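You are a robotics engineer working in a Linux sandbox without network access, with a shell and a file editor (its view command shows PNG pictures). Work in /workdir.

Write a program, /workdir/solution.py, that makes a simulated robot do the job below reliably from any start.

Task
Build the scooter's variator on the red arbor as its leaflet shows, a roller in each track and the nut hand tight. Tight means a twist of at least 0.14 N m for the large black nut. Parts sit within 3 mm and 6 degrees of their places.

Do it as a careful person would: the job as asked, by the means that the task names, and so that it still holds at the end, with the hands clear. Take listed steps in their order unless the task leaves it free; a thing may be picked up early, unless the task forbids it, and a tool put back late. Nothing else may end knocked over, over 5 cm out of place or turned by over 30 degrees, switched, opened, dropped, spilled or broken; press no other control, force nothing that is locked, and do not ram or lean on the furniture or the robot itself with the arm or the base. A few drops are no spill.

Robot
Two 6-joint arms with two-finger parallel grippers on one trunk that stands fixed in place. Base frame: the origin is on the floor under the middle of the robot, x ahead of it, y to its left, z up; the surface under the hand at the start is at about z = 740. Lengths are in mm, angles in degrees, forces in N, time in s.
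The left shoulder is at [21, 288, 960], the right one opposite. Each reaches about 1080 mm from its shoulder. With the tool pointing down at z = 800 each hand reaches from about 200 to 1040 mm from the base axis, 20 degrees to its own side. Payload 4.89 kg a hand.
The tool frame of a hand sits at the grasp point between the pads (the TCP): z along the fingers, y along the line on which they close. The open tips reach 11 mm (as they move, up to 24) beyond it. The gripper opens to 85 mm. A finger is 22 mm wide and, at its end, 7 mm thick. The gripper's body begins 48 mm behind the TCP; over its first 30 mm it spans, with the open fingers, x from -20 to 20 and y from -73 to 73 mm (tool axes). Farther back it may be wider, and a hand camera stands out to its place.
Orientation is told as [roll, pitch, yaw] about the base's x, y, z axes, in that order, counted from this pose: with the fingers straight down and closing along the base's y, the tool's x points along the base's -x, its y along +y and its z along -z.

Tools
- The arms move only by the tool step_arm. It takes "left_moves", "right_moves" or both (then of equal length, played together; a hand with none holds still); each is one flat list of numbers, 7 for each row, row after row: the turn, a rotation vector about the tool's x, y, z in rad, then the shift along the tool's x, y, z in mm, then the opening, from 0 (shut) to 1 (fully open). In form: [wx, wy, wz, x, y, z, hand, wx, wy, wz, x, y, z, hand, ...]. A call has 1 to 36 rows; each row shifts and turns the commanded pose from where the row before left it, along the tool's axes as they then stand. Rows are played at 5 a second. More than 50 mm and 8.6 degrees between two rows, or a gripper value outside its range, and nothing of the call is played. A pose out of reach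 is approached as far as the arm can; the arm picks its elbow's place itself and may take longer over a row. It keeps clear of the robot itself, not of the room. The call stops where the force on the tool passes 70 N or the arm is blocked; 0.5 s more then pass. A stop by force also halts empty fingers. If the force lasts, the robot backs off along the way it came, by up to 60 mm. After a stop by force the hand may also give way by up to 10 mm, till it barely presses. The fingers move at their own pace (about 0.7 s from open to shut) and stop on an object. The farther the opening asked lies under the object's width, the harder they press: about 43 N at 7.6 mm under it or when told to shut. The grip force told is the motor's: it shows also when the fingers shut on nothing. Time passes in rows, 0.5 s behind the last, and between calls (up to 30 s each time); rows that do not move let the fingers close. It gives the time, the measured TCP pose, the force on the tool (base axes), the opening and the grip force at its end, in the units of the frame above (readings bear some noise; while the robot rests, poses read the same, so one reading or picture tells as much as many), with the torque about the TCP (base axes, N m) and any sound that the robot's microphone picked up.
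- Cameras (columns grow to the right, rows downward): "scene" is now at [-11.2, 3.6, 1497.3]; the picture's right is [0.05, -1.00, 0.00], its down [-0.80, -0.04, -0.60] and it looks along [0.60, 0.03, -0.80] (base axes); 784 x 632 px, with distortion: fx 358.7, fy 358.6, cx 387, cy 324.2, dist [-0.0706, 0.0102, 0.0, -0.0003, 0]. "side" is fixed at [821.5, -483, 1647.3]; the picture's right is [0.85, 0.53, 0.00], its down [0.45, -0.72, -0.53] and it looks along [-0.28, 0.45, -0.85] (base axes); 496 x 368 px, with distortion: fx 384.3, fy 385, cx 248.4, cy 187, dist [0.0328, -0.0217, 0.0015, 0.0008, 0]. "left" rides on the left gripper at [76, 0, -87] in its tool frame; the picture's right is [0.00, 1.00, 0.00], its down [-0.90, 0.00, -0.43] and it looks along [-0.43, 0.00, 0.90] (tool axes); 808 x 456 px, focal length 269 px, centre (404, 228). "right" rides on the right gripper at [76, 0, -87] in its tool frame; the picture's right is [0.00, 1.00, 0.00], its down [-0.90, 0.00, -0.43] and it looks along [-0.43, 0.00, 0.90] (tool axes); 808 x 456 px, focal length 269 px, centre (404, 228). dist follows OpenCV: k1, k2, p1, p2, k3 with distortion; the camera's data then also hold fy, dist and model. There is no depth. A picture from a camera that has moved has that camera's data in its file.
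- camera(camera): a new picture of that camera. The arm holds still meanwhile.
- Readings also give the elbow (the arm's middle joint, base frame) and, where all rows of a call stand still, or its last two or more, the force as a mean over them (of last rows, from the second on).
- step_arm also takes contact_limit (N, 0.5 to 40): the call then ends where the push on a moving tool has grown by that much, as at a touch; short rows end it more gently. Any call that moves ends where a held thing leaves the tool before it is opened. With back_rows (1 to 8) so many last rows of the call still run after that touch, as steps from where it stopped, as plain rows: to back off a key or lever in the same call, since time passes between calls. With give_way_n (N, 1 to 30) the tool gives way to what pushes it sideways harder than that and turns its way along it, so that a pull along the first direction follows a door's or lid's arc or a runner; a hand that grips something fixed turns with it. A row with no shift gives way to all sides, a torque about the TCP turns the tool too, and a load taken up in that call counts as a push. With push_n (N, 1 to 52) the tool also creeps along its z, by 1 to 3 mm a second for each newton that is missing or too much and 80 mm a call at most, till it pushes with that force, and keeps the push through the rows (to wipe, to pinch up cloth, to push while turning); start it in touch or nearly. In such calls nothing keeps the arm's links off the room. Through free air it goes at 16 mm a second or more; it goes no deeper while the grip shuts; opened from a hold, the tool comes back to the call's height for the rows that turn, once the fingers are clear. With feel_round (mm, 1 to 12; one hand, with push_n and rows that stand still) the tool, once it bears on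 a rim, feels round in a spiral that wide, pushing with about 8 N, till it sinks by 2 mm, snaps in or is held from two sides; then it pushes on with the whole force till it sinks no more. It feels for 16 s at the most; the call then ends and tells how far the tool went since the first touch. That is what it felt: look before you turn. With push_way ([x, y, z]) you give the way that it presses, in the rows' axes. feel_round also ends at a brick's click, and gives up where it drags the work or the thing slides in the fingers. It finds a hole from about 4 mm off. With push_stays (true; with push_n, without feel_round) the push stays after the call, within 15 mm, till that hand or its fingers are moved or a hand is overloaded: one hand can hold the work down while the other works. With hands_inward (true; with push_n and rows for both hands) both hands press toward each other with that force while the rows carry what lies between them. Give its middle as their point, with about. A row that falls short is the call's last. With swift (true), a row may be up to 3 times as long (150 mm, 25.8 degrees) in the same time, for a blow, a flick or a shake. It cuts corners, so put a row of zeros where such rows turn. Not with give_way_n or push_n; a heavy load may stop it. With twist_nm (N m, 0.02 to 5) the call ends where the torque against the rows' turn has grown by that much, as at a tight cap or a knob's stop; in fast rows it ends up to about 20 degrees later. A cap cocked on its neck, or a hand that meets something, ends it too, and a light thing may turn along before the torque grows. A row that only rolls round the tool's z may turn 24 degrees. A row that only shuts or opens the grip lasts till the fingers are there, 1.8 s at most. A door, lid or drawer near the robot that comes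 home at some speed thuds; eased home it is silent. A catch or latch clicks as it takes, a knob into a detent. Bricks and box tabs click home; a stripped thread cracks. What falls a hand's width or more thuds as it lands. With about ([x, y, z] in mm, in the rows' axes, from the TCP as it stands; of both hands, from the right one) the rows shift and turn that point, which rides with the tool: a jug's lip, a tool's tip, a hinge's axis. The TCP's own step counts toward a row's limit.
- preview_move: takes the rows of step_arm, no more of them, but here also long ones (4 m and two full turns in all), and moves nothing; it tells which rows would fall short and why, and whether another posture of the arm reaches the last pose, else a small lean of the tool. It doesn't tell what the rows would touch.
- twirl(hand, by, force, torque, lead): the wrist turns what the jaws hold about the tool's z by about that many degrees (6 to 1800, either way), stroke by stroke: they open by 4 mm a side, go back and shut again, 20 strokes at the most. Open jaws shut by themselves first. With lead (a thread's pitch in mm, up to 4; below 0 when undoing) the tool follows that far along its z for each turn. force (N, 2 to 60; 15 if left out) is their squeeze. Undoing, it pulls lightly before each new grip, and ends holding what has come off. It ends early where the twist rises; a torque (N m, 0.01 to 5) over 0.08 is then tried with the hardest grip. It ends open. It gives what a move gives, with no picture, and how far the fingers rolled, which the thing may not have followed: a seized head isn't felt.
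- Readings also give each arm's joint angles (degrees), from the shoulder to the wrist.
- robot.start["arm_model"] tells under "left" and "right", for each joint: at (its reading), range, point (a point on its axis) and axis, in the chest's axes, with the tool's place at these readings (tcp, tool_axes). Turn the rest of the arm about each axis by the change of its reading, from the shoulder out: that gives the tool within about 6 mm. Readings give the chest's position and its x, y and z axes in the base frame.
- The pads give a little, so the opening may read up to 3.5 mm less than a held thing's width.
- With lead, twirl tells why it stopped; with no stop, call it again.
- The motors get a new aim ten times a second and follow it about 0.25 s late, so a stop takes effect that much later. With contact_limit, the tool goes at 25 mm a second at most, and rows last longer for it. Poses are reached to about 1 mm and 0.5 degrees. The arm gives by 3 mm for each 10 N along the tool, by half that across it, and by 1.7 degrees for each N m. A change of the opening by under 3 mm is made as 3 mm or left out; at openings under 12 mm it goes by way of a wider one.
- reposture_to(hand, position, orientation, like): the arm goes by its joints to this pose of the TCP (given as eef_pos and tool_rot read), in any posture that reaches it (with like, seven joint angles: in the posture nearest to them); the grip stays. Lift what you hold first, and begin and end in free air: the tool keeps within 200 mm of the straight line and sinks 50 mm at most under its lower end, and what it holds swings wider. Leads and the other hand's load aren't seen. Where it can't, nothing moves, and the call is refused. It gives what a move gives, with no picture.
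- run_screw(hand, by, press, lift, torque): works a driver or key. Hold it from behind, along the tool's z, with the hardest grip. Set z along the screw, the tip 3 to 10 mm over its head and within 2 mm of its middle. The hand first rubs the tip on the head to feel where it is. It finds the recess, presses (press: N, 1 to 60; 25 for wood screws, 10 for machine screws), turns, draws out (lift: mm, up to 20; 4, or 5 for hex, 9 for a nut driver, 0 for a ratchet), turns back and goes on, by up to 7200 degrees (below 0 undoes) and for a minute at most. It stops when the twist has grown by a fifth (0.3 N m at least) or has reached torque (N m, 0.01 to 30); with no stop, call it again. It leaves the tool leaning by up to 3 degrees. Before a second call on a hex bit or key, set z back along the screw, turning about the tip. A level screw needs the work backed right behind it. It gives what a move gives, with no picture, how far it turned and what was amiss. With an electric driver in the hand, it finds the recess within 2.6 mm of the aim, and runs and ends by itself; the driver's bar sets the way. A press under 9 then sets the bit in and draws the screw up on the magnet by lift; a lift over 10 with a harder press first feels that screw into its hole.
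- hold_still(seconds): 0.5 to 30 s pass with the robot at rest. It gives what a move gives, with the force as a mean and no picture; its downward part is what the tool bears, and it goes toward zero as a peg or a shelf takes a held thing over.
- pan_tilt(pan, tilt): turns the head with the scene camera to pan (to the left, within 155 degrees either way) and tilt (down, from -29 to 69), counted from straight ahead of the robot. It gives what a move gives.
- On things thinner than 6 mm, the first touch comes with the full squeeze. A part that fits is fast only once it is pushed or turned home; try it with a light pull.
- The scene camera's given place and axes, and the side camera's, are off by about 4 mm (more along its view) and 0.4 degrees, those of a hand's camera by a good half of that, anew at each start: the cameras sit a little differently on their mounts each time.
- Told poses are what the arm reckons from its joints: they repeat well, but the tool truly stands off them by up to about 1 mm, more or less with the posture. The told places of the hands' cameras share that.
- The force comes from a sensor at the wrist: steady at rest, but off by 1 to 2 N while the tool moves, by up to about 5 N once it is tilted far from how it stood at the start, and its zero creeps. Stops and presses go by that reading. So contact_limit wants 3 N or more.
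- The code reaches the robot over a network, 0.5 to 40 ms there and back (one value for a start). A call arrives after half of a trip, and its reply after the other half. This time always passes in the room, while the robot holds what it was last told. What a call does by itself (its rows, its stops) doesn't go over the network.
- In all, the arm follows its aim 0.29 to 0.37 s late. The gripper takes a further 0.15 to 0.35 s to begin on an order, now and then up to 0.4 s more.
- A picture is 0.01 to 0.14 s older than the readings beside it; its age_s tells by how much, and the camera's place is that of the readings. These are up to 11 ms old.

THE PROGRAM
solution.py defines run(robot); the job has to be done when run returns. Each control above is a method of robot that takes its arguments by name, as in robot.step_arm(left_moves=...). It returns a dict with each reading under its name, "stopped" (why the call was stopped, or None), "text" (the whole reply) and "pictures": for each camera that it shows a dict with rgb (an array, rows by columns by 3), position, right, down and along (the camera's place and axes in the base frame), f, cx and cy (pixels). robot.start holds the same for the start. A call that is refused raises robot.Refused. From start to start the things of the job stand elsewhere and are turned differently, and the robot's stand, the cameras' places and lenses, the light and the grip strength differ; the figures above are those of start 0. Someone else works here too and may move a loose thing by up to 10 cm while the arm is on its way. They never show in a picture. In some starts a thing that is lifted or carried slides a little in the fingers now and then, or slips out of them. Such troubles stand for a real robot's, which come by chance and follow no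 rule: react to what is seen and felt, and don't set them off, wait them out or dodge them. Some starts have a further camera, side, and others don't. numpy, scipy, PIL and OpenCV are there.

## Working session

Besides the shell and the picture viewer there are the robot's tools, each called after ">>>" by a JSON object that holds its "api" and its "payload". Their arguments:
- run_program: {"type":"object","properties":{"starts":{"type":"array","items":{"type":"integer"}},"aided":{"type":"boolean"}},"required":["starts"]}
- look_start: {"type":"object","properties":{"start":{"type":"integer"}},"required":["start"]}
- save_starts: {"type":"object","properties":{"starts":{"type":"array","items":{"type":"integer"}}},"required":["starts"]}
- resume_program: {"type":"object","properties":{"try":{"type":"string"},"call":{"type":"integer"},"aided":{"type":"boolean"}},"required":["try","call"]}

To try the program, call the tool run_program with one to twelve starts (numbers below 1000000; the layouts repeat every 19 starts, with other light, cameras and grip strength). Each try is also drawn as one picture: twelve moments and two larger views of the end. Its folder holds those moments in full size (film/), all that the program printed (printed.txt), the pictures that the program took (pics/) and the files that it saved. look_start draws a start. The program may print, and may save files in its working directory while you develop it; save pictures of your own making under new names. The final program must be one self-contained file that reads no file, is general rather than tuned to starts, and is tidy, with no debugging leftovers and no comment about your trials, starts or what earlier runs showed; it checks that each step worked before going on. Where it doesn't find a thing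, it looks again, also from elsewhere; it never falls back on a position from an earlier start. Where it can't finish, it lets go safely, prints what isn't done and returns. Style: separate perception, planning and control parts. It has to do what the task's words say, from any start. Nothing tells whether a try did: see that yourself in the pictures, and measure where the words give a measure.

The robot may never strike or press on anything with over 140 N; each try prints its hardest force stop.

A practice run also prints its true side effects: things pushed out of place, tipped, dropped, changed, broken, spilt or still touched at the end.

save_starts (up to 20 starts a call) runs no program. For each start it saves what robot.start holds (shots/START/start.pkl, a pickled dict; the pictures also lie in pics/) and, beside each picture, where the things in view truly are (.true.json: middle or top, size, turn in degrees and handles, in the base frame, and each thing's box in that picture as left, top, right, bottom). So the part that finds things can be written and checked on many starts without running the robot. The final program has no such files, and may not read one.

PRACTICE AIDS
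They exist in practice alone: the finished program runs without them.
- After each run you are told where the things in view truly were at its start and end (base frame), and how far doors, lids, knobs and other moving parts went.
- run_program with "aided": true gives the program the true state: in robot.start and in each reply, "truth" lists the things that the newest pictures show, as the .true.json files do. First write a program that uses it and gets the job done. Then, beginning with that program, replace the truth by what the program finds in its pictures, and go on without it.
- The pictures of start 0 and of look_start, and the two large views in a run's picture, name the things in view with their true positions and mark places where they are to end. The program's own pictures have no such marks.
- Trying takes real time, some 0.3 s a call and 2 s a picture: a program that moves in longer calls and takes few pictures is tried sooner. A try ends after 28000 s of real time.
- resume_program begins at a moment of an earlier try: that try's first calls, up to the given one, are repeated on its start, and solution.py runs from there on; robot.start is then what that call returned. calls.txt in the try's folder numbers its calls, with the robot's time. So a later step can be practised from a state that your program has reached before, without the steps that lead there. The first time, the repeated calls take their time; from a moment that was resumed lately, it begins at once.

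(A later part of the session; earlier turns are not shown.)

```bash
cd /workdir; python3 -c "
import json,glob
for s in range(19):
    th={}
    for f in sorted(glob.glob(f'shots/{s}/pics/*.true.json')):
        for t in json.load(open(f))['things']:
            th[(t['name'],tuple(t['centre']))]=t
    print('start',s,[f.split('_')[-1][:-10] for f in sorted(glob.glob(f'shots/{s}/pics/*.true.json'))])
    for k,t in sorted(th.items()):
        print('   ',t['name'],t['centre'],t['size'],t['yaw'],t['tilt'],t['foot_top_z'],{a:b for a,b in t.items() if a not in ('name','centre','size','yaw','tilt','foot_top_z','box')} or '')
"; python3 -c "
import numpy,scipy,cv2,PIL;print(numpy.__version__,scipy.__version__,cv2.__version__,PIL.__version__)"; which gcc g++; python3 -c "import matplotlib"; python3 -c "import torch"; python3 -c "import sklearn"
```

```text
start 0 ['left', 'right', 'scene', 'side']
    blue roller weight [531.0, -317.0, 759.0] [18.0, 18.0, 14.0] -4.0 90 [749.0, 769.0] 
    blue roller weight [536.0, -247.0, 759.0] [18.0, 18.0, 14.0] -4.0 90 [749.0, 769.0] 
    blue roller weight [542.0, -177.0, 759.0] [18.0, 18.0, 14.0] -4.0 90 [749.0, 769.0] 
    blue roller weight [581.0, -321.0, 759.0] [18.0, 18.0, 14.0] -4.0 90 [749.0, 769.0] 
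    blue roller weight [586.0, -251.0, 759.0] [18.0, 18.0, 14.0] -4.0 90 [749.0, 769.0] 
    blue roller weight [592.0, -181.0, 759.0] [18.0, 18.0, 14.0] -4.0 90 [749.0, 769.0] 
    cream slide piece [584.0, 117.0, 749.0] [14.0, 19.0, 18.0] 85.0 0 [740.0, 757.0] 
    cream slide piece [671.0, -226.0, 759.0] [14.0, 19.0, 18.0] -50.0 0 [750.0, 767.0] 
    cream slide piece [699.0, 6.0, 749.0] [14.0, 19.0, 18.0] 27.0 0 [740.0, 757.0] 
    gold washer [711.0, -289.0, 760.0] [27.0, 27.0, 3.0] -94.0 0 [759.0, 762.0] 
    notched ramp plate [696.0, 192.0, 746.0] [102.0, 100.0, 12.0] 163.0 0 [740.0, 751.0] 
    ribbed roller cup [426.0, 348.0, 760.0] [112.0, 112.0, 40.0] 135.0 0 [740.0, 780.0] 
    starter gear [843.0, 303.0, 745.0] [56.0, 56.0, 10.0] 98.0 0 [740.0, 750.0] 
    steel drive sleeve [719.0, -81.0, 755.0] [24.0, 24.0, 30.0] 23.0 0 [740.0, 770.0] 
    vaned pulley face [429.0, 74.0, 757.0] [112.0, 112.0, 34.0] -81.0 0 [740.0, 774.0] 
    wide copper shim [719.0, -186.0, 760.0] [31.0, 31.0, 2.0] -94.0 0 [759.0, 761.0] 
start 1 ['left', 'right', 'scene', 'side']
    blue roller weight [575.0, -238.0, 759.0] [18.0, 18.0, 14.0] 0.0 90 [749.0, 769.0] 
    blue roller weight [576.0, -378.0, 759.0] [18.0, 18.0, 14.0] 0.0 90 [749.0, 769.0] 
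    blue roller weight [576.0, -308.0, 759.0] [18.0, 18.0, 14.0] 0.0 90 [749.0, 769.0] 
    blue roller weight [625.0, -237.0, 759.0] [18.0, 18.0, 14.0] 0.0 90 [749.0, 769.0] 
    blue roller weight [626.0, -377.0, 759.0] [18.0, 18.0, 14.0] 0.0 90 [749.0, 769.0] 
    blue roller weight [626.0, -307.0, 759.0] [18.0, 18.0, 14.0] 0.0 90 [749.0, 769.0] 
    cream slide piece [400.0, -243.0, 749.0] [14.0, 19.0, 18.0] -91.0 0 [740.0, 757.0] 
    cream slide piece [773.0, -39.0, 749.0] [14.0, 19.0, 18.0] -3.0 0 [740.0, 757.0] 
    cream slide piece [843.0, -331.0, 749.0] [14.0, 19.0, 18.0] 145.0 0 [740.0, 757.0] 
    gold washer [754.0, -334.0, 760.0] [27.0, 27.0, 3.0] -90.0 0 [759.0, 762.0] 
    notched ramp plate [736.0, 134.0, 746.0] [102.0, 100.0, 12.0] 85.0 0 [740.0, 751.0] 
    ribbed roller cup [579.0, 277.0, 760.0] [112.0, 112.0, 40.0] 85.0 0 [740.0, 780.0] 
    starter gear [790.0, 310.0, 745.0] [56.0, 56.0, 10.0] 46.0 0 [740.0, 750.0] 
    steel drive sleeve [726.0, -125.0, 755.0] [24.0, 24.0, 30.0] -52.0 0 [740.0, 770.0] 
    vaned pulley face [519.0, 95.0, 757.0] [112.0, 112.0, 34.0] 141.0 0 [740.0, 774.0] 
    wide copper shim [753.0, -231.0, 760.0] [31.0, 31.0, 2.0] -90.0 0 [759.0, 761.0] 
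start 2 ['left', 'right', 'scene', 'side']
    blue roller weight [549.0, -302.0, 759.0] [18.0, 18.0, 14.0] -2.0 90 [749.0, 769.0] 
    blue roller weight [552.0, -232.0, 759.0] [18.0, 18.0, 14.0] -2.0 90 [749.0, 769.0] 
    blue roller weight [555.0, -162.0, 759.0] [18.0, 18.0, 14.0] -2.0 90 [749.0, 769.0] 
    blue roller weight [599.0, -304.0, 759.0] [18.0, 18.0, 14.0] -2.0 90 [749.0, 769.0] 
    blue roller weight [602.0, -234.0, 759.0] [18.0, 18.0, 14.0] -2.0 90 [749.0, 769.0] 
    blue roller weight [605.0, -164.0, 759.0] [18.0, 18.0, 14.0] -2.0 90 [749.0, 769.0] 
    cream slide piece [398.0, -102.0, 749.0] [14.0, 19.0, 18.0] 160.0 0 [740.0, 757.0] 
    cream slide piece [520.0, -67.0, 749.0] [14.0, 19.0, 18.0] 117.0 0 [740.0, 757.0] 
    cream slide piece [621.0, -339.0, 759.0] [14.0, 19.0, 18.0] -75.0 0 [750.0, 767.0] 
    gold washer [729.0, -268.0, 760.0] [27.0, 27.0, 3.0] -92.0 0 [759.0, 762.0] 
    notched ramp plate [755.0, 126.0, 746.0] [102.0, 100.0, 12.0] 3.0 0 [740.0, 751.0] 
    ribbed roller cup [522.0, 398.0, 760.0] [112.0, 112.0, 40.0] 88.0 0 [740.0, 780.0] 
    starter gear [696.0, 293.0, 745.0] [56.0, 56.0, 10.0] -3.0 0 [740.0, 750.0] 
    steel drive sleeve [845.0, -287.0, 755.0] [24.0, 24.0, 30.0] 44.0 0 [740.0, 770.0] 
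    vaned pulley face [573.0, 158.0, 757.0] [112.0, 112.0, 34.0] 119.0 0 [740.0, 774.0] 
    wide copper shim [733.0, -165.0, 760.0] [31.0, 31.0, 2.0] -92.0 0 [759.0, 761.0] 
start 3 ['left', 'right', 'scene', 'side']
    blue roller weight [582.0, -233.0, 759.0] [18.0, 18.0, 14.0] 9.0 90 [749.0, 769.0] 
    blue roller weight [593.0, -302.0, 759.0] [18.0, 18.0, 14.0] 9.0 90 [749.0, 769.0] 
    blue roller weight [604.0, -371.0, 759.0] [18.0, 18.0, 14.0] 9.0 90 [749.0, 769.0] 
    blue roller weight [632.0, -225.0, 759.0] [18.0, 18.0, 14.0] 9.0 90 [749.0, 769.0] 
    blue roller weight [643.0, -294.0, 759.0] [18.0, 18.0, 14.0] 9.0 90 [749.0, 769.0] 
    blue roller weight [654.0, -363.0, 759.0] [18.0, 18.0, 14.0] 9.0 90 [749.0, 769.0] 
    cream slide piece [459.0, -318.0, 749.0] [14.0, 19.0, 18.0] -38.0 0 [740.0, 757.0] 
    cream slide piece [469.0, -193.0, 749.0] [14.0, 19.0, 18.0] -78.0 0 [740.0, 757.0] 
    cream slide piece [770.0, -367.0, 759.0] [14.0, 19.0, 18.0] 116.0 0 [750.0, 767.0] 
    gold washer [773.0, -302.0, 760.0] [27.0, 27.0, 3.0] -81.0 0 [759.0, 762.0] 
    notched ramp plate [746.0, -79.0, 746.0] [102.0, 100.0, 12.0] -86.0 0 [740.0, 751.0] 
    ribbed roller cup [391.0, 201.0, 760.0] [112.0, 112.0, 40.0] -57.0 0 [740.0, 780.0] 
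    starter gear [671.0, 382.0, 745.0] [56.0, 56.0, 10.0] 24.0 0 [740.0, 750.0] 
    steel drive sleeve [819.0, -407.0, 751.0] [24.0, 24.0, 30.0] 4.0 90 [735.0, 767.0] 
    vaned pulley face [453.0, 45.0, 757.0] [112.0, 112.0, 34.0] -160.0 0 [740.0, 774.0] 
    wide copper shim [757.0, -200.0, 760.0] [31.0, 31.0, 2.0] -81.0 0 [759.0, 761.0] 
start 4 ['left', 'right', 'scene', 'side']
    blue roller weight [533.0, -184.0, 759.0] [18.0, 18.0, 14.0] 4.0 90 [749.0, 769.0] 
    blue roller weight [538.0, -254.0, 759.0] [18.0, 18.0, 14.0] 4.0 90 [749.0, 769.0] 
    blue roller weight [543.0, -324.0, 759.0] [18.0, 18.0, 14.0] 4.0 90 [749.0, 769.0] 
    blue roller weight [583.0, -180.0, 759.0] [18.0, 18.0, 14.0] 4.0 90 [749.0, 769.0] 
    blue roller weight [588.0, -250.0, 759.0] [18.0, 18.0, 14.0] 4.0 90 [749.0, 769.0] 
    blue roller weight [593.0, -320.0, 759.0] [18.0, 18.0, 14.0] 4.0 90 [749.0, 769.0] 
    cream slide piece [672.0, -279.0, 759.0] [14.0, 19.0, 18.0] 144.0 0 [750.0, 767.0] 
    cream slide piece [715.0, 4.0, 749.0] [14.0, 19.0, 18.0] 139.0 0 [740.0, 757.0] 
    cream slide piece [861.0, -247.0, 749.0] [14.0, 19.0, 18.0] 71.0 0 [740.0, 757.0] 
    gold washer [717.0, -269.0, 760.0] [27.0, 27.0, 3.0] -86.0 0 [759.0, 762.0] 
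    notched ramp plate [678.0, 153.0, 746.0] [102.0, 100.0, 12.0] -102.0 0 [740.0, 751.0] 
    ribbed roller cup [682.0, 406.0, 760.0] [112.0, 112.0, 40.0] -175.0 0 [740.0, 780.0] 
    starter gear [736.0, 280.0, 745.0] [56.0, 56.0, 10.0] 28.0 0 [740.0, 750.0] 
    steel drive sleeve [480.0, 66.0, 755.0] [24.0, 24.0, 30.0] 10.0 0 [740.0, 770.0] 
    vaned pulley face [458.0, 178.0, 757.0] [112.0, 112.0, 34.0] 57.0 0 [740.0, 774.0] 
    wide copper shim [710.0, -166.0, 760.0] [31.0, 31.0, 2.0] -86.0 0 [759.0, 761.0] 
start 5 ['left', 'right', 'scene', 'side']
    blue roller weight [549.0, -302.0, 759.0] [18.0, 18.0, 14.0] -3.0 90 [749.0, 769.0] 
    blue roller weight [552.0, -232.0, 759.0] [18.0, 18.0, 14.0] -3.0 90 [749.0, 769.0] 
    blue roller weight [555.0, -162.0, 759.0] [18.0, 18.0, 14.0] -3.0 90 [749.0, 769.0] 
    blue roller weight [599.0, -304.0, 759.0] [18.0, 18.0, 14.0] -3.0 90 [749.0, 769.0] 
    blue roller weight [602.0, -234.0, 759.0] [18.0, 18.0, 14.0] -3.0 90 [749.0, 769.0] 
    blue roller weight [605.0, -165.0, 759.0] [18.0, 18.0, 14.0] -3.0 90 [749.0, 769.0] 
    cream slide piece [487.0, -53.0, 749.0] [14.0, 19.0, 18.0] -92.0 0 [740.0, 757.0] 
    cream slide piece [605.0, -32.0, 759.0] [14.0, 19.0, 18.0] -114.0 0 [750.0, 767.0] 
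    cream slide piece [807.0, -270.0, 749.0] [14.0, 19.0, 18.0] 88.0 0 [740.0, 757.0] 
    gold washer [728.0, -268.0, 760.0] [27.0, 27.0, 3.0] -93.0 0 [759.0, 762.0] 
    notched ramp plate [682.0, 165.0, 746.0] [102.0, 100.0, 12.0] 170.0 0 [740.0, 751.0] 
    ribbed roller cup [669.0, 312.0, 760.0] [112.0, 112.0, 40.0] 69.0 0 [740.0, 780.0] 
    starter gear [848.0, 300.0, 745.0] [56.0, 56.0, 10.0] 83.0 0 [740.0, 750.0] 
    steel drive sleeve [614.0, 18.0, 765.0] [24.0, 24.0, 30.0] 45.0 0 [750.0, 780.0] 
    vaned pulley face [520.0, 131.0, 757.0] [112.0, 112.0, 34.0] -91.0 0 [740.0, 774.0] 
    wide copper shim [733.0, -165.0, 760.0] [31.0, 31.0, 2.0] -93.0 0 [759.0, 761.0] 
start 6 ['left', 'right', 'scene', 'side']
    blue roller weight [514.0, -280.0, 759.0] [18.0, 18.0, 14.0] -3.0 90 [749.0, 769.0] 
    blue roller weight [518.0, -210.0, 759.0] [18.0, 18.0, 14.0] -3.0 90 [749.0, 769.0] 
    blue roller weight [522.0, -140.0, 759.0] [18.0, 18.0, 14.0] -3.0 90 [749.0, 769.0] 
    blue roller weight [564.0, -283.0, 759.0] [18.0, 18.0, 14.0] -3.0 90 [749.0, 769.0] 
    blue roller weight [568.0, -213.0, 759.0] [18.0, 18.0, 14.0] -3.0 90 [749.0, 769.0] 
    blue roller weight [572.0, -143.0, 759.0] [18.0, 18.0, 14.0] -3.0 90 [749.0, 769.0] 
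    cream slide piece [438.0, 6.0, 749.0] [14.0, 19.0, 18.0] -176.0 0 [740.0, 757.0] 
    cream slide piece [725.0, -8.0, 749.0] [14.0, 19.0, 18.0] 125.0 0 [740.0, 757.0] 
    cream slide piece [749.0, -61.0, 749.0] [14.0, 19.0, 18.0] 22.0 0 [740.0, 757.0] 
    gold washer [694.0, -248.0, 760.0] [27.0, 27.0, 3.0] -93.0 0 [759.0, 762.0] 
    notched ramp plate [689.0, 164.0, 746.0] [102.0, 100.0, 12.0] 65.0 0 [740.0, 751.0] 
    ribbed roller cup [576.0, 410.0, 760.0] [112.0, 112.0, 40.0] 77.0 0 [740.0, 780.0] 
    starter gear [859.0, 334.0, 745.0] [56.0, 56.0, 10.0] -28.0 0 [740.0, 750.0] 
    steel drive sleeve [662.0, -41.0, 755.0] [24.0, 24.0, 30.0] 121.0 0 [740.0, 770.0] 
    vaned pulley face [494.0, 177.0, 757.0] [112.0, 112.0, 34.0] 58.0 0 [740.0, 774.0] 
    wide copper shim [699.0, -145.0, 760.0] [31.0, 31.0, 2.0] -93.0 0 [759.0, 761.0] 
start 7 ['left', 'right', 'scene', 'side']
    blue roller weight [542.0, -315.0, 759.0] [18.0, 18.0, 14.0] -4.0 90 [749.0, 769.0] 
    blue roller weight [547.0, -245.0, 759.0] [18.0, 18.0, 14.0] -4.0 90 [749.0, 769.0] 
    blue roller weight [553.0, -175.0, 759.0] [18.0, 18.0, 14.0] -4.0 90 [749.0, 769.0] 
    blue roller weight [592.0, -319.0, 759.0] [18.0, 18.0, 14.0] -4.0 90 [749.0, 769.0] 
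    blue roller weight [597.0, -249.0, 759.0] [18.0, 18.0, 14.0] -4.0 90 [749.0, 769.0] 
    blue roller weight [603.0, -179.0, 759.0] [18.0, 18.0, 14.0] -4.0 90 [749.0, 769.0] 
    cream slide piece [576.0, 27.0, 759.0] [14.0, 19.0, 18.0] -90.0 0 [750.0, 767.0] 
    cream slide piece [731.0, -108.0, 749.0] [14.0, 19.0, 18.0] 103.0 0 [740.0, 757.0] 
    cream slide piece [744.0, -16.0, 749.0] [14.0, 19.0, 18.0] 133.0 0 [740.0, 757.0] 
    gold washer [722.0, -287.0, 760.0] [27.0, 27.0, 3.0] -94.0 0 [759.0, 762.0] 
    notched ramp plate [731.0, 112.0, 746.0] [102.0, 100.0, 12.0] 150.0 0 [740.0, 751.0] 
    ribbed roller cup [526.0, 415.0, 760.0] [112.0, 112.0, 40.0] 86.0 0 [740.0, 780.0] 
    starter gear [688.0, 312.0, 745.0] [56.0, 56.0, 10.0] -5.0 0 [740.0, 750.0] 
    steel drive sleeve [413.0, -230.0, 755.0] [24.0, 24.0, 30.0] 70.0 0 [740.0, 770.0] 
    vaned pulley face [430.0, 72.0, 757.0] [112.0, 112.0, 34.0] -50.0 0 [740.0, 774.0] 
    wide copper shim [730.0, -184.0, 760.0] [31.0, 31.0, 2.0] -94.0 0 [759.0, 761.0] 
start 8 ['left', 'right', 'scene', 'side']
    blue roller weight [498.0, -95.0, 759.0] [18.0, 18.0, 14.0] 5.0 90 [749.0, 769.0] 
    blue roller weight [504.0, -165.0, 759.0] [18.0, 18.0, 14.0] 5.0 90 [749.0, 769.0] 
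    blue roller weight [510.0, -234.0, 759.0] [18.0, 18.0, 14.0] 5.0 90 [749.0, 769.0] 
    blue roller weight [547.0, -90.0, 759.0] [18.0, 18.0, 14.0] 5.0 90 [749.0, 769.0] 
    blue roller weight [554.0, -160.0, 759.0] [18.0, 18.0, 14.0] 5.0 90 [749.0, 769.0] 
    blue roller weight [560.0, -230.0, 759.0] [18.0, 18.0, 14.0] 5.0 90 [749.0, 769.0] 
    cream slide piece [489.0, -125.0, 759.0] [14.0, 19.0, 18.0] -175.0 100 [750.0, 769.0] 
    cream slide piece [680.0, 92.0, 759.0] [14.0, 19.0, 18.0] -119.0 0 [750.0, 767.0] 
    cream slide piece [755.0, 38.0, 749.0] [14.0, 19.0, 18.0] 133.0 0 [740.0, 757.0] 
    gold washer [683.0, -176.0, 760.0] [27.0, 27.0, 3.0] -85.0 0 [759.0, 762.0] 
    notched ramp plate [720.0, 236.0, 746.0] [102.0, 100.0, 12.0] -9.0 0 [740.0, 751.0] 
    ribbed roller cup [604.0, 403.0, 760.0] [112.0, 112.0, 40.0] 159.0 0 [740.0, 780.0] 
    starter gear [775.0, 116.0, 745.0] [56.0, 56.0, 10.0] -180.0 0 [740.0, 750.0] 
    steel drive sleeve [692.0, -281.0, 751.0] [24.0, 24.0, 30.0] 6.0 90 [735.0, 767.0] 
    vaned pulley face [557.0, 226.0, 757.0] [112.0, 112.0, 34.0] 11.0 0 [740.0, 774.0] 
    wide copper shim [674.0, -74.0, 760.0] [31.0, 31.0, 2.0] -85.0 0 [759.0, 761.0] 
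start 9 ['left', 'right', 'scene', 'side']
    blue roller weight [519.0, -287.0, 759.0] [18.0, 18.0, 14.0] -5.0 90 [749.0, 769.0] 
    blue roller weight [525.0, -217.0, 759.0] [18.0, 18.0, 14.0] -5.0 90 [749.0, 769.0] 
    blue roller weight [531.0, -147.0, 759.0] [18.0, 18.0, 14.0] -5.0 90 [749.0, 769.0] 
    blue roller weight [569.0, -291.0, 759.0] [18.0, 18.0, 14.0] -5.0 90 [749.0, 769.0] 
    blue roller weight [575.0, -221.0, 759.0] [18.0, 18.0, 14.0] -5.0 90 [749.0, 769.0] 
    blue roller weight [581.0, -152.0, 759.0] [18.0, 18.0, 14.0] -5.0 90 [749.0, 769.0] 
    cream slide piece [490.0, -62.0, 749.0] [14.0, 19.0, 18.0] -141.0 0 [740.0, 757.0] 
    cream slide piece [674.0, 109.0, 749.0] [14.0, 19.0, 18.0] 94.0 90 [740.0, 759.0] 
    cream slide piece [766.0, -107.0, 749.0] [14.0, 19.0, 18.0] -119.0 0 [740.0, 757.0] 
    gold washer [700.0, -261.0, 760.0] [27.0, 27.0, 3.0] -95.0 0 [759.0, 762.0] 
    notched ramp plate [743.0, 114.0, 746.0] [102.0, 100.0, 12.0] -170.0 0 [740.0, 751.0] 
    ribbed roller cup [555.0, 283.0, 760.0] [112.0, 112.0, 40.0] 56.0 0 [740.0, 780.0] 
    starter gear [829.0, 277.0, 745.0] [56.0, 56.0, 10.0] 73.0 0 [740.0, 750.0] 
    steel drive sleeve [379.0, -184.0, 755.0] [24.0, 24.0, 30.0] -43.0 0 [740.0, 770.0] 
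    vaned pulley face [442.0, 91.0, 757.0] [112.0, 112.0, 34.0] 124.0 0 [740.0, 774.0] 
    wide copper shim [709.0, -158.0, 760.0] [31.0, 31.0, 2.0] -95.0 0 [759.0, 761.0] 
start 10 ['left', 'right', 'scene', 'side']
    blue roller weight [576.0, -146.0, 759.0] [18.0, 18.0, 14.0] 3.0 90 [749.0, 769.0] 
    blue roller weight [580.0, -216.0, 759.0] [18.0, 18.0, 14.0] 3.0 90 [749.0, 769.0] 
    blue roller weight [584.0, -286.0, 759.0] [18.0, 18.0, 14.0] 3.0 90 [749.0, 769.0] 
    blue roller weight [626.0, -143.0, 759.0] [18.0, 18.0, 14.0] 3.0 90 [749.0, 769.0] 
    blue roller weight [630.0, -213.0, 759.0] [18.0, 18.0, 14.0] 3.0 90 [749.0, 769.0] 
    blue roller weight [634.0, -283.0, 759.0] [18.0, 18.0, 14.0] 3.0 90 [749.0, 769.0] 
    cream slide piece [411.0, -26.0, 749.0] [14.0, 19.0, 18.0] -133.0 0 [740.0, 757.0] 
    cream slide piece [726.0, -282.0, 759.0] [14.0, 19.0, 18.0] 169.0 0 [750.0, 767.0] 
    cream slide piece [836.0, -212.0, 749.0] [14.0, 19.0, 18.0] 177.0 0 [740.0, 757.0] 
    gold washer [759.0, -233.0, 760.0] [27.0, 27.0, 3.0] -87.0 0 [759.0, 762.0] 
    notched ramp plate [399.0, 106.0, 746.0] [102.0, 100.0, 12.0] 22.0 0 [740.0, 751.0] 
    ribbed roller cup [469.0, 366.0, 760.0] [112.0, 112.0, 40.0] 67.0 0 [740.0, 780.0] 
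    starter gear [811.0, 319.0, 745.0] [56.0, 56.0, 10.0] 135.0 0 [740.0, 750.0] 
    steel drive sleeve [902.0, -204.0, 755.0] [24.0, 24.0, 30.0] 61.0 0 [740.0, 770.0] 
    vaned pulley face [737.0, 57.0, 757.0] [112.0, 112.0, 34.0] 114.0 0 [740.0, 774.0] 
    wide copper shim [753.0, -131.0, 760.0] [31.0, 31.0, 2.0] -87.0 0 [759.0, 761.0] 
start 11 ['left', 'right', 'scene', 'side']
    blue roller weight [584.0, -214.0, 759.0] [18.0, 18.0, 14.0] 12.0 90 [749.0, 769.0] 
    blue roller weight [598.0, -283.0, 759.0] [18.0, 18.0, 14.0] 12.0 90 [749.0, 769.0] 
    blue roller weight [612.0, -352.0, 759.0] [18.0, 18.0, 14.0] 12.0 90 [749.0, 769.0] 
    blue roller weight [633.0, -204.0, 759.0] [18.0, 18.0, 14.0] 12.0 90 [749.0, 769.0] 
    blue roller weight [647.0, -273.0, 759.0] [18.0, 18.0, 14.0] 12.0 90 [749.0, 769.0] 
    blue roller weight [661.0, -342.0, 759.0] [18.0, 18.0, 14.0] 12.0 90 [749.0, 769.0] 
    cream slide piece [550.0, -117.0, 749.0] [14.0, 19.0, 18.0] 144.0 0 [740.0, 757.0] 
    cream slide piece [621.0, -67.0, 759.0] [14.0, 19.0, 18.0] -18.0 0 [750.0, 767.0] 
    cream slide piece [749.0, 95.0, 749.0] [14.0, 19.0, 18.0] 83.0 0 [740.0, 757.0] 
    gold washer [778.0, -275.0, 760.0] [27.0, 27.0, 3.0] -78.0 0 [759.0, 762.0] 
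    notched ramp plate [737.0, 206.0, 746.0] [102.0, 100.0, 12.0] -88.0 0 [740.0, 751.0] 
    ribbed roller cup [659.0, 353.0, 760.0] [112.0, 112.0, 40.0] 150.0 0 [740.0, 780.0] 
    starter gear [810.0, 370.0, 745.0] [56.0, 56.0, 10.0] 69.0 0 [740.0, 750.0] 
    steel drive sleeve [795.0, -73.0, 755.0] [24.0, 24.0, 30.0] 139.0 0 [740.0, 770.0] 
    vaned pulley face [587.0, 147.0, 757.0] [112.0, 112.0, 34.0] 143.0 0 [740.0, 774.0] 
    wide copper shim [757.0, -174.0, 760.0] [31.0, 31.0, 2.0] -78.0 0 [759.0, 761.0] 
start 12 ['left', 'right', 'scene', 'side']
    blue roller weight [592.0, -208.0, 759.0] [18.0, 18.0, 14.0] -2.0 90 [749.0, 769.0] 
    blue roller weight [594.0, -138.0, 759.0] [18.0, 18.0, 14.0] -2.0 90 [749.0, 769.0] 
    blue roller weight [596.0, -68.0, 759.0] [18.0, 18.0, 14.0] -2.0 90 [749.0, 769.0] 
    blue roller weight [642.0, -210.0, 759.0] [18.0, 18.0, 14.0] -2.0 90 [749.0, 769.0] 
    blue roller weight [644.0, -140.0, 759.0] [18.0, 18.0, 14.0] -2.0 90 [749.0, 769.0] 
    blue roller weight [646.0, -70.0, 759.0] [18.0, 18.0, 14.0] -2.0 90 [749.0, 769.0] 
    cream slide piece [482.0, -198.0, 749.0] [14.0, 19.0, 18.0] 107.0 0 [740.0, 757.0] 
    cream slide piece [791.0, 72.0, 749.0] [14.0, 19.0, 18.0] 89.0 0 [740.0, 757.0] 
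    cream slide piece [893.0, -202.0, 749.0] [14.0, 19.0, 18.0] 16.0 0 [740.0, 757.0] 
    gold washer [770.0, -172.0, 760.0] [27.0, 27.0, 3.0] -92.0 0 [759.0, 762.0] 
    notched ramp plate [782.0, 237.0, 746.0] [102.0, 100.0, 12.0] 20.0 0 [740.0, 751.0] 
    ribbed roller cup [634.0, 450.0, 760.0] [112.0, 112.0, 40.0] 96.0 0 [740.0, 780.0] 
    starter gear [651.0, 237.0, 745.0] [56.0, 56.0, 10.0] 13.0 0 [740.0, 750.0] 
    steel drive sleeve [801.0, 132.0, 755.0] [24.0, 24.0, 30.0] 50.0 0 [740.0, 770.0] 
    vaned pulley face [501.0, 129.0, 757.0] [112.0, 112.0, 34.0] 132.0 0 [740.0, 774.0] 
    wide copper shim [774.0, -69.0, 760.0] [31.0, 31.0, 2.0] -92.0 0 [759.0, 761.0] 
start 13 ['left', 'right', 'scene', 'side']
    blue roller weight [587.0, -206.0, 759.0] [18.0, 18.0, 14.0] 4.0 90 [749.0, 769.0] 
    blue roller weight [592.0, -276.0, 759.0] [18.0, 18.0, 14.0] 4.0 90 [749.0, 769.0] 
    blue roller weight [597.0, -346.0, 759.0] [18.0, 18.0, 14.0] 4.0 90 [749.0, 769.0] 
    blue roller weight [637.0, -203.0, 759.0] [18.0, 18.0, 14.0] 4.0 90 [749.0, 769.0] 
    blue roller weight [642.0, -272.0, 759.0] [18.0, 18.0, 14.0] 4.0 90 [749.0, 769.0] 
    blue roller weight [647.0, -342.0, 759.0] [18.0, 18.0, 14.0] 4.0 90 [749.0, 769.0] 
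    cream slide piece [529.0, -380.0, 749.0] [14.0, 19.0, 18.0] 156.0 0 [740.0, 757.0] 
    cream slide piece [603.0, -230.0, 759.0] [14.0, 19.0, 18.0] 4.0 99 [750.0, 768.0] 
    cream slide piece [864.0, -313.0, 749.0] [14.0, 19.0, 18.0] 111.0 0 [740.0, 757.0] 
    gold washer [771.0, -292.0, 760.0] [27.0, 27.0, 3.0] -86.0 0 [759.0, 762.0] 
    notched ramp plate [753.0, -2.0, 746.0] [102.0, 100.0, 12.0] -173.0 0 [740.0, 751.0] 
    ribbed roller cup [549.0, 324.0, 760.0] [112.0, 112.0, 40.0] -120.0 0 [740.0, 780.0] 
    starter gear [712.0, 212.0, 745.0] [56.0, 56.0, 10.0] -75.0 0 [740.0, 750.0] 
    steel drive sleeve [533.0, -93.0, 751.0] [24.0, 24.0, 30.0] -86.0 90 [735.0, 767.0] 
    vaned pulley face [571.0, 137.0, 757.0] [112.0, 112.0, 34.0] -179.0 0 [740.0, 774.0] 
    wide copper shim [764.0, -189.0, 760.0] [31.0, 31.0, 2.0] -86.0 0 [759.0, 761.0] 
start 14 ['left', 'right', 'scene', 'side']
    blue roller weight [621.0, -60.0, 759.0] [18.0, 18.0, 14.0] 7.0 90 [749.0, 769.0] 
    blue roller weight [630.0, -129.0, 759.0] [18.0, 18.0, 14.0] 7.0 90 [749.0, 769.0] 
    blue roller weight [638.0, -199.0, 759.0] [18.0, 18.0, 14.0] 7.0 90 [749.0, 769.0] 
    blue roller weight [671.0, -54.0, 759.0] [18.0, 18.0, 14.0] 7.0 90 [749.0, 769.0] 
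    blue roller weight [679.0, -123.0, 759.0] [18.0, 18.0, 14.0] 7.0 90 [749.0, 769.0] 
    blue roller weight [688.0, -192.0, 759.0] [18.0, 18.0, 14.0] 7.0 90 [749.0, 769.0] 
    cream slide piece [709.0, 251.0, 750.0] [14.0, 19.0, 18.0] -41.0 90 [742.0, 757.0] 
    cream slide piece [746.0, 16.0, 749.0] [14.0, 19.0, 18.0] 160.0 0 [740.0, 757.0] 
    cream slide piece [913.0, -162.0, 749.0] [14.0, 19.0, 18.0] -163.0 0 [740.0, 757.0] 
    gold washer [809.0, -135.0, 760.0] [27.0, 27.0, 3.0] -83.0 0 [759.0, 762.0] 
    notched ramp plate [742.0, 261.0, 746.0] [102.0, 100.0, 12.0] -100.0 0 [740.0, 751.0] 
    ribbed roller cup [830.0, 436.0, 760.0] [112.0, 112.0, 40.0] 16.0 0 [740.0, 780.0] 
    starter gear [604.0, 253.0, 745.0] [56.0, 56.0, 10.0] 111.0 0 [740.0, 750.0] 
    steel drive sleeve [560.0, -171.0, 755.0] [24.0, 24.0, 30.0] 112.0 0 [740.0, 770.0] 
    vaned pulley face [490.0, 132.0, 757.0] [112.0, 112.0, 34.0] 77.0 0 [740.0, 774.0] 
    wide copper shim [797.0, -33.0, 760.0] [31.0, 31.0, 2.0] -83.0 0 [759.0, 761.0] 
start 15 ['left', 'right', 'scene', 'side']
    blue roller weight [581.0, -61.0, 759.0] [18.0, 18.0, 14.0] 2.0 90 [749.0, 769.0] 
    blue roller weight [583.0, -131.0, 759.0] [18.0, 18.0, 14.0] 2.0 90 [749.0, 769.0] 
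    blue roller weight [585.0, -201.0, 759.0] [18.0, 18.0, 14.0] 2.0 90 [749.0, 769.0] 
    blue roller weight [631.0, -59.0, 759.0] [18.0, 18.0, 14.0] 2.0 90 [749.0, 769.0] 
    blue roller weight [633.0, -129.0, 759.0] [18.0, 18.0, 14.0] 2.0 90 [749.0, 769.0] 
    blue roller weight [635.0, -199.0, 759.0] [18.0, 18.0, 14.0] 2.0 90 [749.0, 769.0] 
    cream slide piece [496.0, -256.0, 749.0] [14.0, 19.0, 18.0] -162.0 0 [740.0, 757.0] 
    cream slide piece [658.0, 123.0, 759.0] [14.0, 19.0, 18.0] -145.0 0 [750.0, 767.0] 
    cream slide piece [932.0, -178.0, 749.0] [14.0, 19.0, 18.0] -38.0 0 [740.0, 757.0] 
    gold washer [762.0, -153.0, 760.0] [27.0, 27.0, 3.0] -88.0 0 [759.0, 762.0] 
    notched ramp plate [772.0, 257.0, 746.0] [102.0, 100.0, 12.0] -86.0 0 [740.0, 751.0] 
    ribbed roller cup [455.0, 387.0, 760.0] [112.0, 112.0, 40.0] 101.0 0 [740.0, 780.0] 
    starter gear [643.0, 412.0, 745.0] [56.0, 56.0, 10.0] -167.0 0 [740.0, 750.0] 
    steel drive sleeve [742.0, 133.0, 755.0] [24.0, 24.0, 30.0] 46.0 0 [740.0, 770.0] 
    vaned pulley face [612.0, 269.0, 757.0] [112.0, 112.0, 34.0] -108.0 0 [740.0, 774.0] 
    wide copper shim [758.0, -50.0, 760.0] [31.0, 31.0, 2.0] -88.0 0 [759.0, 761.0] 
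start 16 ['left', 'right', 'scene', 'side']
    blue roller weight [555.0, -194.0, 759.0] [18.0, 18.0, 14.0] 1.0 90 [749.0, 769.0] 
    blue roller weight [556.0, -264.0, 759.0] [18.0, 18.0, 14.0] 1.0 90 [749.0, 769.0] 
    blue roller weight [557.0, -334.0, 759.0] [18.0, 18.0, 14.0] 1.0 90 [749.0, 769.0] 
    blue roller weight [605.0, -194.0, 759.0] [18.0, 18.0, 14.0] 1.0 90 [749.0, 769.0] 
    blue roller weight [606.0, -264.0, 759.0] [18.0, 18.0, 14.0] 1.0 90 [749.0, 769.0] 
    blue roller weight [607.0, -334.0, 759.0] [18.0, 18.0, 14.0] 1.0 90 [749.0, 769.0] 
    cream slide piece [433.0, -23.0, 749.0] [14.0, 19.0, 18.0] 71.0 0 [740.0, 757.0] 
    cream slide piece [733.0, -3.0, 749.0] [14.0, 19.0, 18.0] 6.0 0 [740.0, 757.0] 
    cream slide piece [759.0, 50.0, 749.0] [14.0, 19.0, 18.0] 86.0 0 [740.0, 757.0] 
    gold washer [734.0, -290.0, 760.0] [27.0, 27.0, 3.0] -89.0 0 [759.0, 762.0] 
    notched ramp plate [669.0, 135.0, 746.0] [102.0, 100.0, 12.0] 10.0 0 [740.0, 751.0] 
    ribbed roller cup [528.0, 353.0, 760.0] [112.0, 112.0, 40.0] 42.0 0 [740.0, 780.0] 
    starter gear [731.0, 337.0, 745.0] [56.0, 56.0, 10.0] -178.0 0 [740.0, 750.0] 
    steel drive sleeve [746.0, -102.0, 755.0] [24.0, 24.0, 30.0] 78.0 0 [740.0, 770.0] 
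    vaned pulley face [498.0, 125.0, 757.0] [112.0, 112.0, 34.0] -108.0 0 [740.0, 774.0] 
    wide copper shim [733.0, -187.0, 760.0] [31.0, 31.0, 2.0] -89.0 0 [759.0, 761.0] 
start 17 ['left', 'right', 'scene', 'side']
    blue roller weight [616.0, -180.0, 759.0] [18.0, 18.0, 14.0] 5.0 90 [749.0, 769.0] 
    blue roller weight [623.0, -249.0, 759.0] [18.0, 18.0, 14.0] 5.0 90 [749.0, 769.0] 
    blue roller weight [629.0, -319.0, 759.0] [18.0, 18.0, 14.0] 5.0 90 [749.0, 769.0] 
    blue roller weight [666.0, -175.0, 759.0] [18.0, 18.0, 14.0] 5.0 90 [749.0, 769.0] 
    blue roller weight [672.0, -245.0, 759.0] [18.0, 18.0, 14.0] 5.0 90 [749.0, 769.0] 
    blue roller weight [679.0, -315.0, 759.0] [18.0, 18.0, 14.0] 5.0 90 [749.0, 769.0] 
    cream slide piece [531.0, -293.0, 749.0] [14.0, 19.0, 18.0] -166.0 0 [740.0, 757.0] 
    cream slide piece [618.0, -6.0, 759.0] [14.0, 19.0, 18.0] -124.0 0 [750.0, 767.0] 
    cream slide piece [923.0, -301.0, 749.0] [14.0, 19.0, 18.0] -121.0 0 [740.0, 757.0] 
    gold washer [802.0, -262.0, 760.0] [27.0, 27.0, 3.0] -85.0 0 [759.0, 762.0] 
    notched ramp plate [767.0, -36.0, 746.0] [102.0, 100.0, 12.0] -93.0 0 [740.0, 751.0] 
    ribbed roller cup [582.0, 325.0, 760.0] [112.0, 112.0, 40.0] -125.0 0 [740.0, 780.0] 
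    starter gear [780.0, 291.0, 745.0] [56.0, 56.0, 10.0] -127.0 0 [740.0, 750.0] 
    steel drive sleeve [756.0, 180.0, 755.0] [24.0, 24.0, 30.0] 62.0 0 [740.0, 770.0] 
    vaned pulley face [437.0, -1.0, 757.0] [112.0, 112.0, 34.0] 40.0 0 [740.0, 774.0] 
    wide copper shim [793.0, -159.0, 760.0] [31.0, 31.0, 2.0] -85.0 0 [759.0, 761.0] 
start 18 ['left', 'right', 'scene', 'side']
    blue roller weight [617.0, -102.0, 759.0] [18.0, 18.0, 14.0] 5.0 90 [749.0, 769.0] 
    blue roller weight [623.0, -172.0, 759.0] [18.0, 18.0, 14.0] 5.0 90 [749.0, 769.0] 
    blue roller weight [628.0, -242.0, 759.0] [18.0, 18.0, 14.0] 5.0 90 [749.0, 769.0] 
    blue roller weight [667.0, -98.0, 759.0] [18.0, 18.0, 14.0] 5.0 90 [749.0, 769.0] 
    blue roller weight [673.0, -168.0, 759.0] [18.0, 18.0, 14.0] 5.0 90 [749.0, 769.0] 
    blue roller weight [678.0, -238.0, 759.0] [18.0, 18.0, 14.0] 5.0 90 [749.0, 769.0] 
    cream slide piece [572.0, -253.0, 749.0] [14.0, 19.0, 18.0] 104.0 0 [740.0, 757.0] 
    cream slide piece [806.0, -145.0, 759.0] [14.0, 19.0, 18.0] -62.0 0 [750.0, 767.0] 
    cream slide piece [824.0, 77.0, 749.0] [14.0, 19.0, 18.0] 14.0 0 [740.0, 757.0] 
    gold washer [802.0, -186.0, 760.0] [27.0, 27.0, 3.0] -85.0 0 [759.0, 762.0] 
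    notched ramp plate [775.0, 422.0, 746.0] [102.0, 100.0, 12.0] -2.0 0 [740.0, 751.0] 
    ribbed roller cup [605.0, 459.0, 760.0] [112.0, 112.0, 40.0] -89.0 0 [740.0, 780.0] 
    starter gear [454.0, 268.0, 745.0] [56.0, 56.0, 10.0] 17.0 0 [740.0, 750.0] 
    steel drive sleeve [804.0, 1.0, 755.0] [24.0, 24.0, 30.0] 51.0 0 [740.0, 770.0] 
    vaned pulley face [663.0, 195.0, 757.0] [112.0, 112.0, 34.0] 95.0 0 [740.0, 774.0] 
    wide copper shim [794.0, -83.0, 760.0] [31.0, 31.0, 2.0] -85.0 0 [759.0, 761.0] 
2.3.5 1.16.1 4.12.0 12.3.0which: no gcc in (/usr/local/sbin:/usr/local/bin:/usr/sbin:/usr/bin:/sbin:/bin)
which: no g++ in (/usr/local/sbin:/usr/local/bin:/usr/sbin:/usr/bin:/sbin:/bin)
Traceback (most recent call last):
  File "<string>", line 1, in <module>
    import matplotlib
ModuleNotFoundError: No module named 'matplotlib'
Traceback (most recent call last):
  File "<string>", line 1, in <module>
    import torch
ModuleNotFoundError: No module named 'torch'
Traceback (most recent call last):
  File "<string>", line 1, in <module>
    import sklearn
ModuleNotFoundError: No module named 'sklearn'
```

```bash
cd /workdir; mkdir -p tmp; python3 -c "
import pickle,cv2,numpy as np
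ims=[]
for s in range(19):
    d=pickle.load(open(f'shots/{s}/start.pkl','rb'))
    im=d['pictures']['scene']['rgb']
    print(s,im.shape,d['pictures']['scene']['f'],d['pictures']['scene']['position'],d['head pan, tilt'],d['left_eef_pos'],d['right_eef_pos'],d['pictures']['left']['f'],d['pictures']['left']['rgb'].shape,d['pictures']['right']['f'], d['chest position'])
    im=cv2.resize(im,(784,632))[120:480].copy()
    cv2.putText(im,str(s),(10,30),0,1,(255,255,0),2)
    ims.append(im[:,:,::-1])
ims.append(ims[0]*0)
for k in range(0,20,6):
    g=ims[k:k+6]
    while len(g)<6: g.append(ims[0]*0)
    cv2.imwrite(f'tmp/sc{k//6}.png',np.vstack([np.hstack(g[i:i+2]) for i in range(0,6,2)]))
"
```

```text
0 (632, 784, 3) 358.7 [ -11.2    3.6 1497.3] [2.7, 53.0] [543.6, 136.1, 1100.0] [500.1, -252.4, 1130.7] 269.3 (456, 808, 3) 269.3 [0.1, -0.1, 960.0]
1 (632, 784, 3) 454.4 [  -6.7  -12.5 1504.9] [-8.9, 47.3] [553.7, 91.0, 1080.7] [631.1, -377.4, 1076.5] 269.3 (456, 808, 3) 269.3 [0.3, -0.1, 960.1]
2 (632, 784, 3) 362.0 [ -10.7    7.4 1498.2] [5.7, 52.3] [541.9, 144.1, 1077.8] [493.0, -265.8, 1173.0] 269.3 (456, 808, 3) 269.3 [-0.0, 0.2, 960.0]
3 (632, 784, 3) 354.4 [ -12.2   -3.3 1495.9] [-2.6, 54.1] [554.7, 80.3, 1083.5] [472.2, -362.9, 1148.2] 269.3 (456, 808, 3) 269.3 [0.2, 0.0, 960.0]
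4 (632, 784, 3) 442.2 [  -9.4    2.2 1499.5] [1.6, 51.2] [546.6, 125.0, 1081.9] [529.5, -319.0, 1106.4] 269.3 (456, 808, 3) 269.3 [0.1, -0.0, 960.0]
5 (632, 784, 3) 427.3 [  -7.6    1.7 1502.2] [1.3, 49.2] [529.3, 183.4, 1156.6] [543.6, -344.0, 1138.5] 269.3 (456, 808, 3) 269.3 [-0.0, -0.2, 960.1]
6 (632, 784, 3) 432.2 [  -8.3   10.  1502. ] [7.3, 49.4] [632.2, 255.2, 1112.0] [503.7, -246.0, 1108.3] 269.3 (456, 808, 3) 269.3 [-0.1, -0.0, 959.9]
7 (632, 784, 3) 406.4 [ -10.6    5.6 1498. ] [4.3, 52.3] [539.3, 154.2, 1097.4] [503.7, -243.8, 1171.7] 269.3 (456, 808, 3) 269.3 [-0.1, 0.0, 959.8]
8 (632, 784, 3) 397.1 [  -7.1    7.2 1503.3] [5.1, 48.5] [602.1, 216.6, 1126.4] [497.5, -257.8, 1164.9] 269.3 (456, 808, 3) 269.3 [0.1, -0.2, 960.0]
9 (632, 784, 3) 389.0 [ -10.5    2.1 1498.1] [1.6, 52.3] [604.5, 222.0, 1145.4] [499.8, -253.9, 1114.5] 269.3 (456, 808, 3) 269.3 [-0.1, 0.2, 959.9]
10 (632, 784, 3) 341.4 [ -12.2   16.  1498. ] [12.2, 52.3] [539.2, 153.5, 1115.0] [667.1, -351.5, 1078.6] 269.3 (456, 808, 3) 269.3 [0.2, 0.0, 960.0]
11 (632, 784, 3) 345.8 [  -6.2    6.7 1504.7] [4.8, 47.4] [547.2, 121.7, 1100.0] [585.8, -314.5, 1073.0] 269.3 (456, 808, 3) 269.3 [0.1, -0.3, 959.9]
12 (632, 784, 3) 443.9 [ -11.8   18.4 1499.4] [13.9, 51.4] [627.4, 292.6, 1091.0] [568.3, -305.6, 1069.3] 269.3 (456, 808, 3) 269.3 [0.0, 0.0, 960.1]
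13 (632, 784, 3) 434.4 [-1.4000e+00  5.7000e+00  1.5131e+03] [3.8, 41.6] [468.7, 72.5, 1153.3] [607.7, -444.0, 1090.7] 269.3 (456, 808, 3) 269.3 [0.1, 0.1, 960.0]
14 (632, 784, 3) 409.1 [  -8.6   16.8 1503.3] [12.2, 48.5] [504.8, 243.2, 1107.2] [534.0, -284.3, 1149.9] 269.3 (456, 808, 3) 269.3 [-0.0, -0.0, 959.9]
15 (632, 784, 3) 421.7 [  -2.8   13.8 1512.1] [9.4, 42.3] [608.5, 319.2, 1074.4] [600.2, -209.8, 1103.1] 269.3 (456, 808, 3) 269.3 [0.1, -0.0, 960.2]
16 (632, 784, 3) 419.2 [  -5.2    4.3 1506. ] [3.0, 46.5] [463.6, 98.5, 1159.5] [587.6, -268.2, 1066.9] 269.3 (456, 808, 3) 269.3 [-0.1, -0.0, 959.9]
17 (632, 784, 3) 443.2 [ -10.6    4.9 1498.2] [3.7, 52.3] [539.6, 148.8, 1080.6] [649.7, -414.2, 1093.5] 269.3 (456, 808, 3) 269.3 [0.0, -0.1, 960.1]
18 (632, 784, 3) 415.4 [  -9.    16.6 1502.5] [12.2, 49.0] [539.0, 153.5, 1139.8] [580.2, -279.2, 1152.0] 269.3 (456, 808, 3) 269.3 [-0.1, -0.0, 960.0]
```

View /workdir/tmp/sc0.png

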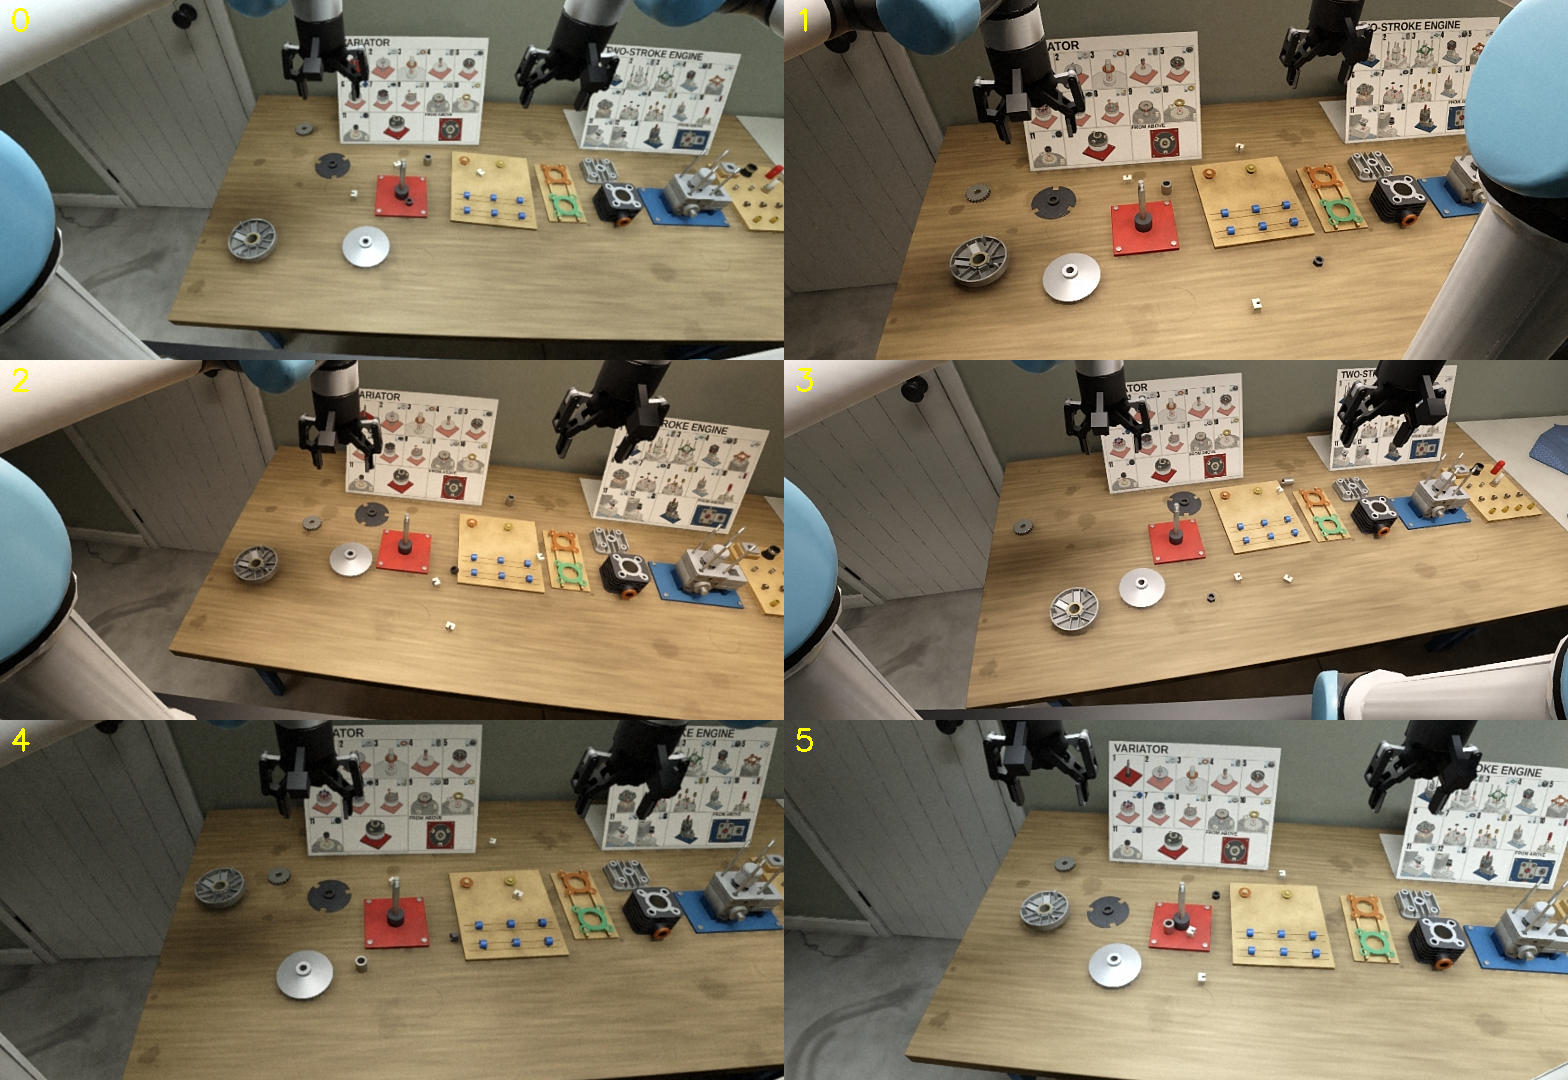

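```bash
cd /workdir; cat > devlib.py <<'EOF'
import numpy as np, cv2, json
from scipy.spatial.transform import Rotation as Rot
R0=np.diag([-1.,1.,-1.])
def rpy2R(r): return Rot.from_euler('xyz',r,degrees=True).as_matrix()@R0
def R2rpy(R): return Rot.from_matrix(R@R0.T).as_euler('xyz',degrees=True)
def rays(c,uv):
    uv=np.asarray(uv,float).reshape(-1,2)
    K=np.array([[c['f'],0,c['cx']],[0,c.get('fy',c['f']),c['cy']],[0,0,1]])
    d=np.array(c.get('dist',[0,0,0,0,0]),float)
    n=cv2.undistortPoints(uv.reshape(-1,1,2),K,d).reshape(-1,2)
    return n[:,:1]*np.array(c['right'])+n[:,1:]*np.array(c['down'])+np.array(c['along'])
def onz(c,uv,z):
    r=rays(c,uv);p=np.array(c['position'])
    return p+r*((z-p[2])/r[:,2:])
def proj(c,P):
    P=np.asarray(P,float).reshape(-1,3)-np.array(c['position'])
    z=P@np.array(c['along']);x=P@np.array(c['right'])/z;y=P@np.array(c['down'])/z
    k1,k2,p1,p2,k3=c.get('dist',[0,0,0,0,0])
    r2=x*x+y*y;s=1+r2*(k1+r2*(k2+r2*k3))
    xd=x*s+2*p1*x*y+p2*(r2+2*x*x);yd=y*s+p1*(r2+2*y*y)+2*p2*x*y
    return np.c_[xd*c['f']+c['cx'],yd*c.get('fy',c['f'])+c['cy']]
def tri(cs,uvs):
    A=np.zeros((3,3));b=np.zeros(3)
    for c,uv in zip(cs,uvs):
        r=rays(c,uv)[0];r/=np.linalg.norm(r);M=np.eye(3)-np.outer(r,r);A+=M;b+=M@np.array(c['position'])
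    return np.linalg.solve(A,b)
EOF
python3 -c "
from devlib import *
import pickle
s=pickle.load(open('shots/0/start.pkl','rb'))['pictures']
print(onz(s['scene'],[[340,264],[480,264],[402,315],[377,296],[427,296],[376,336],[426,337]],745))
print(onz(s['left'],[[216,282],[430,282]],742))
print(tri([s['scene'],s['side']],[[489,157],[408,324]]))
print(tri([s['scene'],s['side']],[[337,157],[474,144]]))
"
```

```text
[[ 776.44570795  183.23161781  745.        ]
 [ 797.65550125 -240.15435983  745.        ]
 [ 588.50743456   -8.03066065  745.        ]
 [ 653.03080861   63.26648932  745.        ]
 [ 659.7958191   -76.40262468  745.        ]
 [ 516.52232012   57.00894993  745.        ]
 [ 519.47207     -71.07686261  745.        ]]
[[ 800.55378543 -245.79491771  742.        ]
 [ 800.68433818  187.15774962  742.        ]]
[ 961.13199733 -229.48741058 1000.95130592]
[954.78864569 195.80821992 996.03015853]
```

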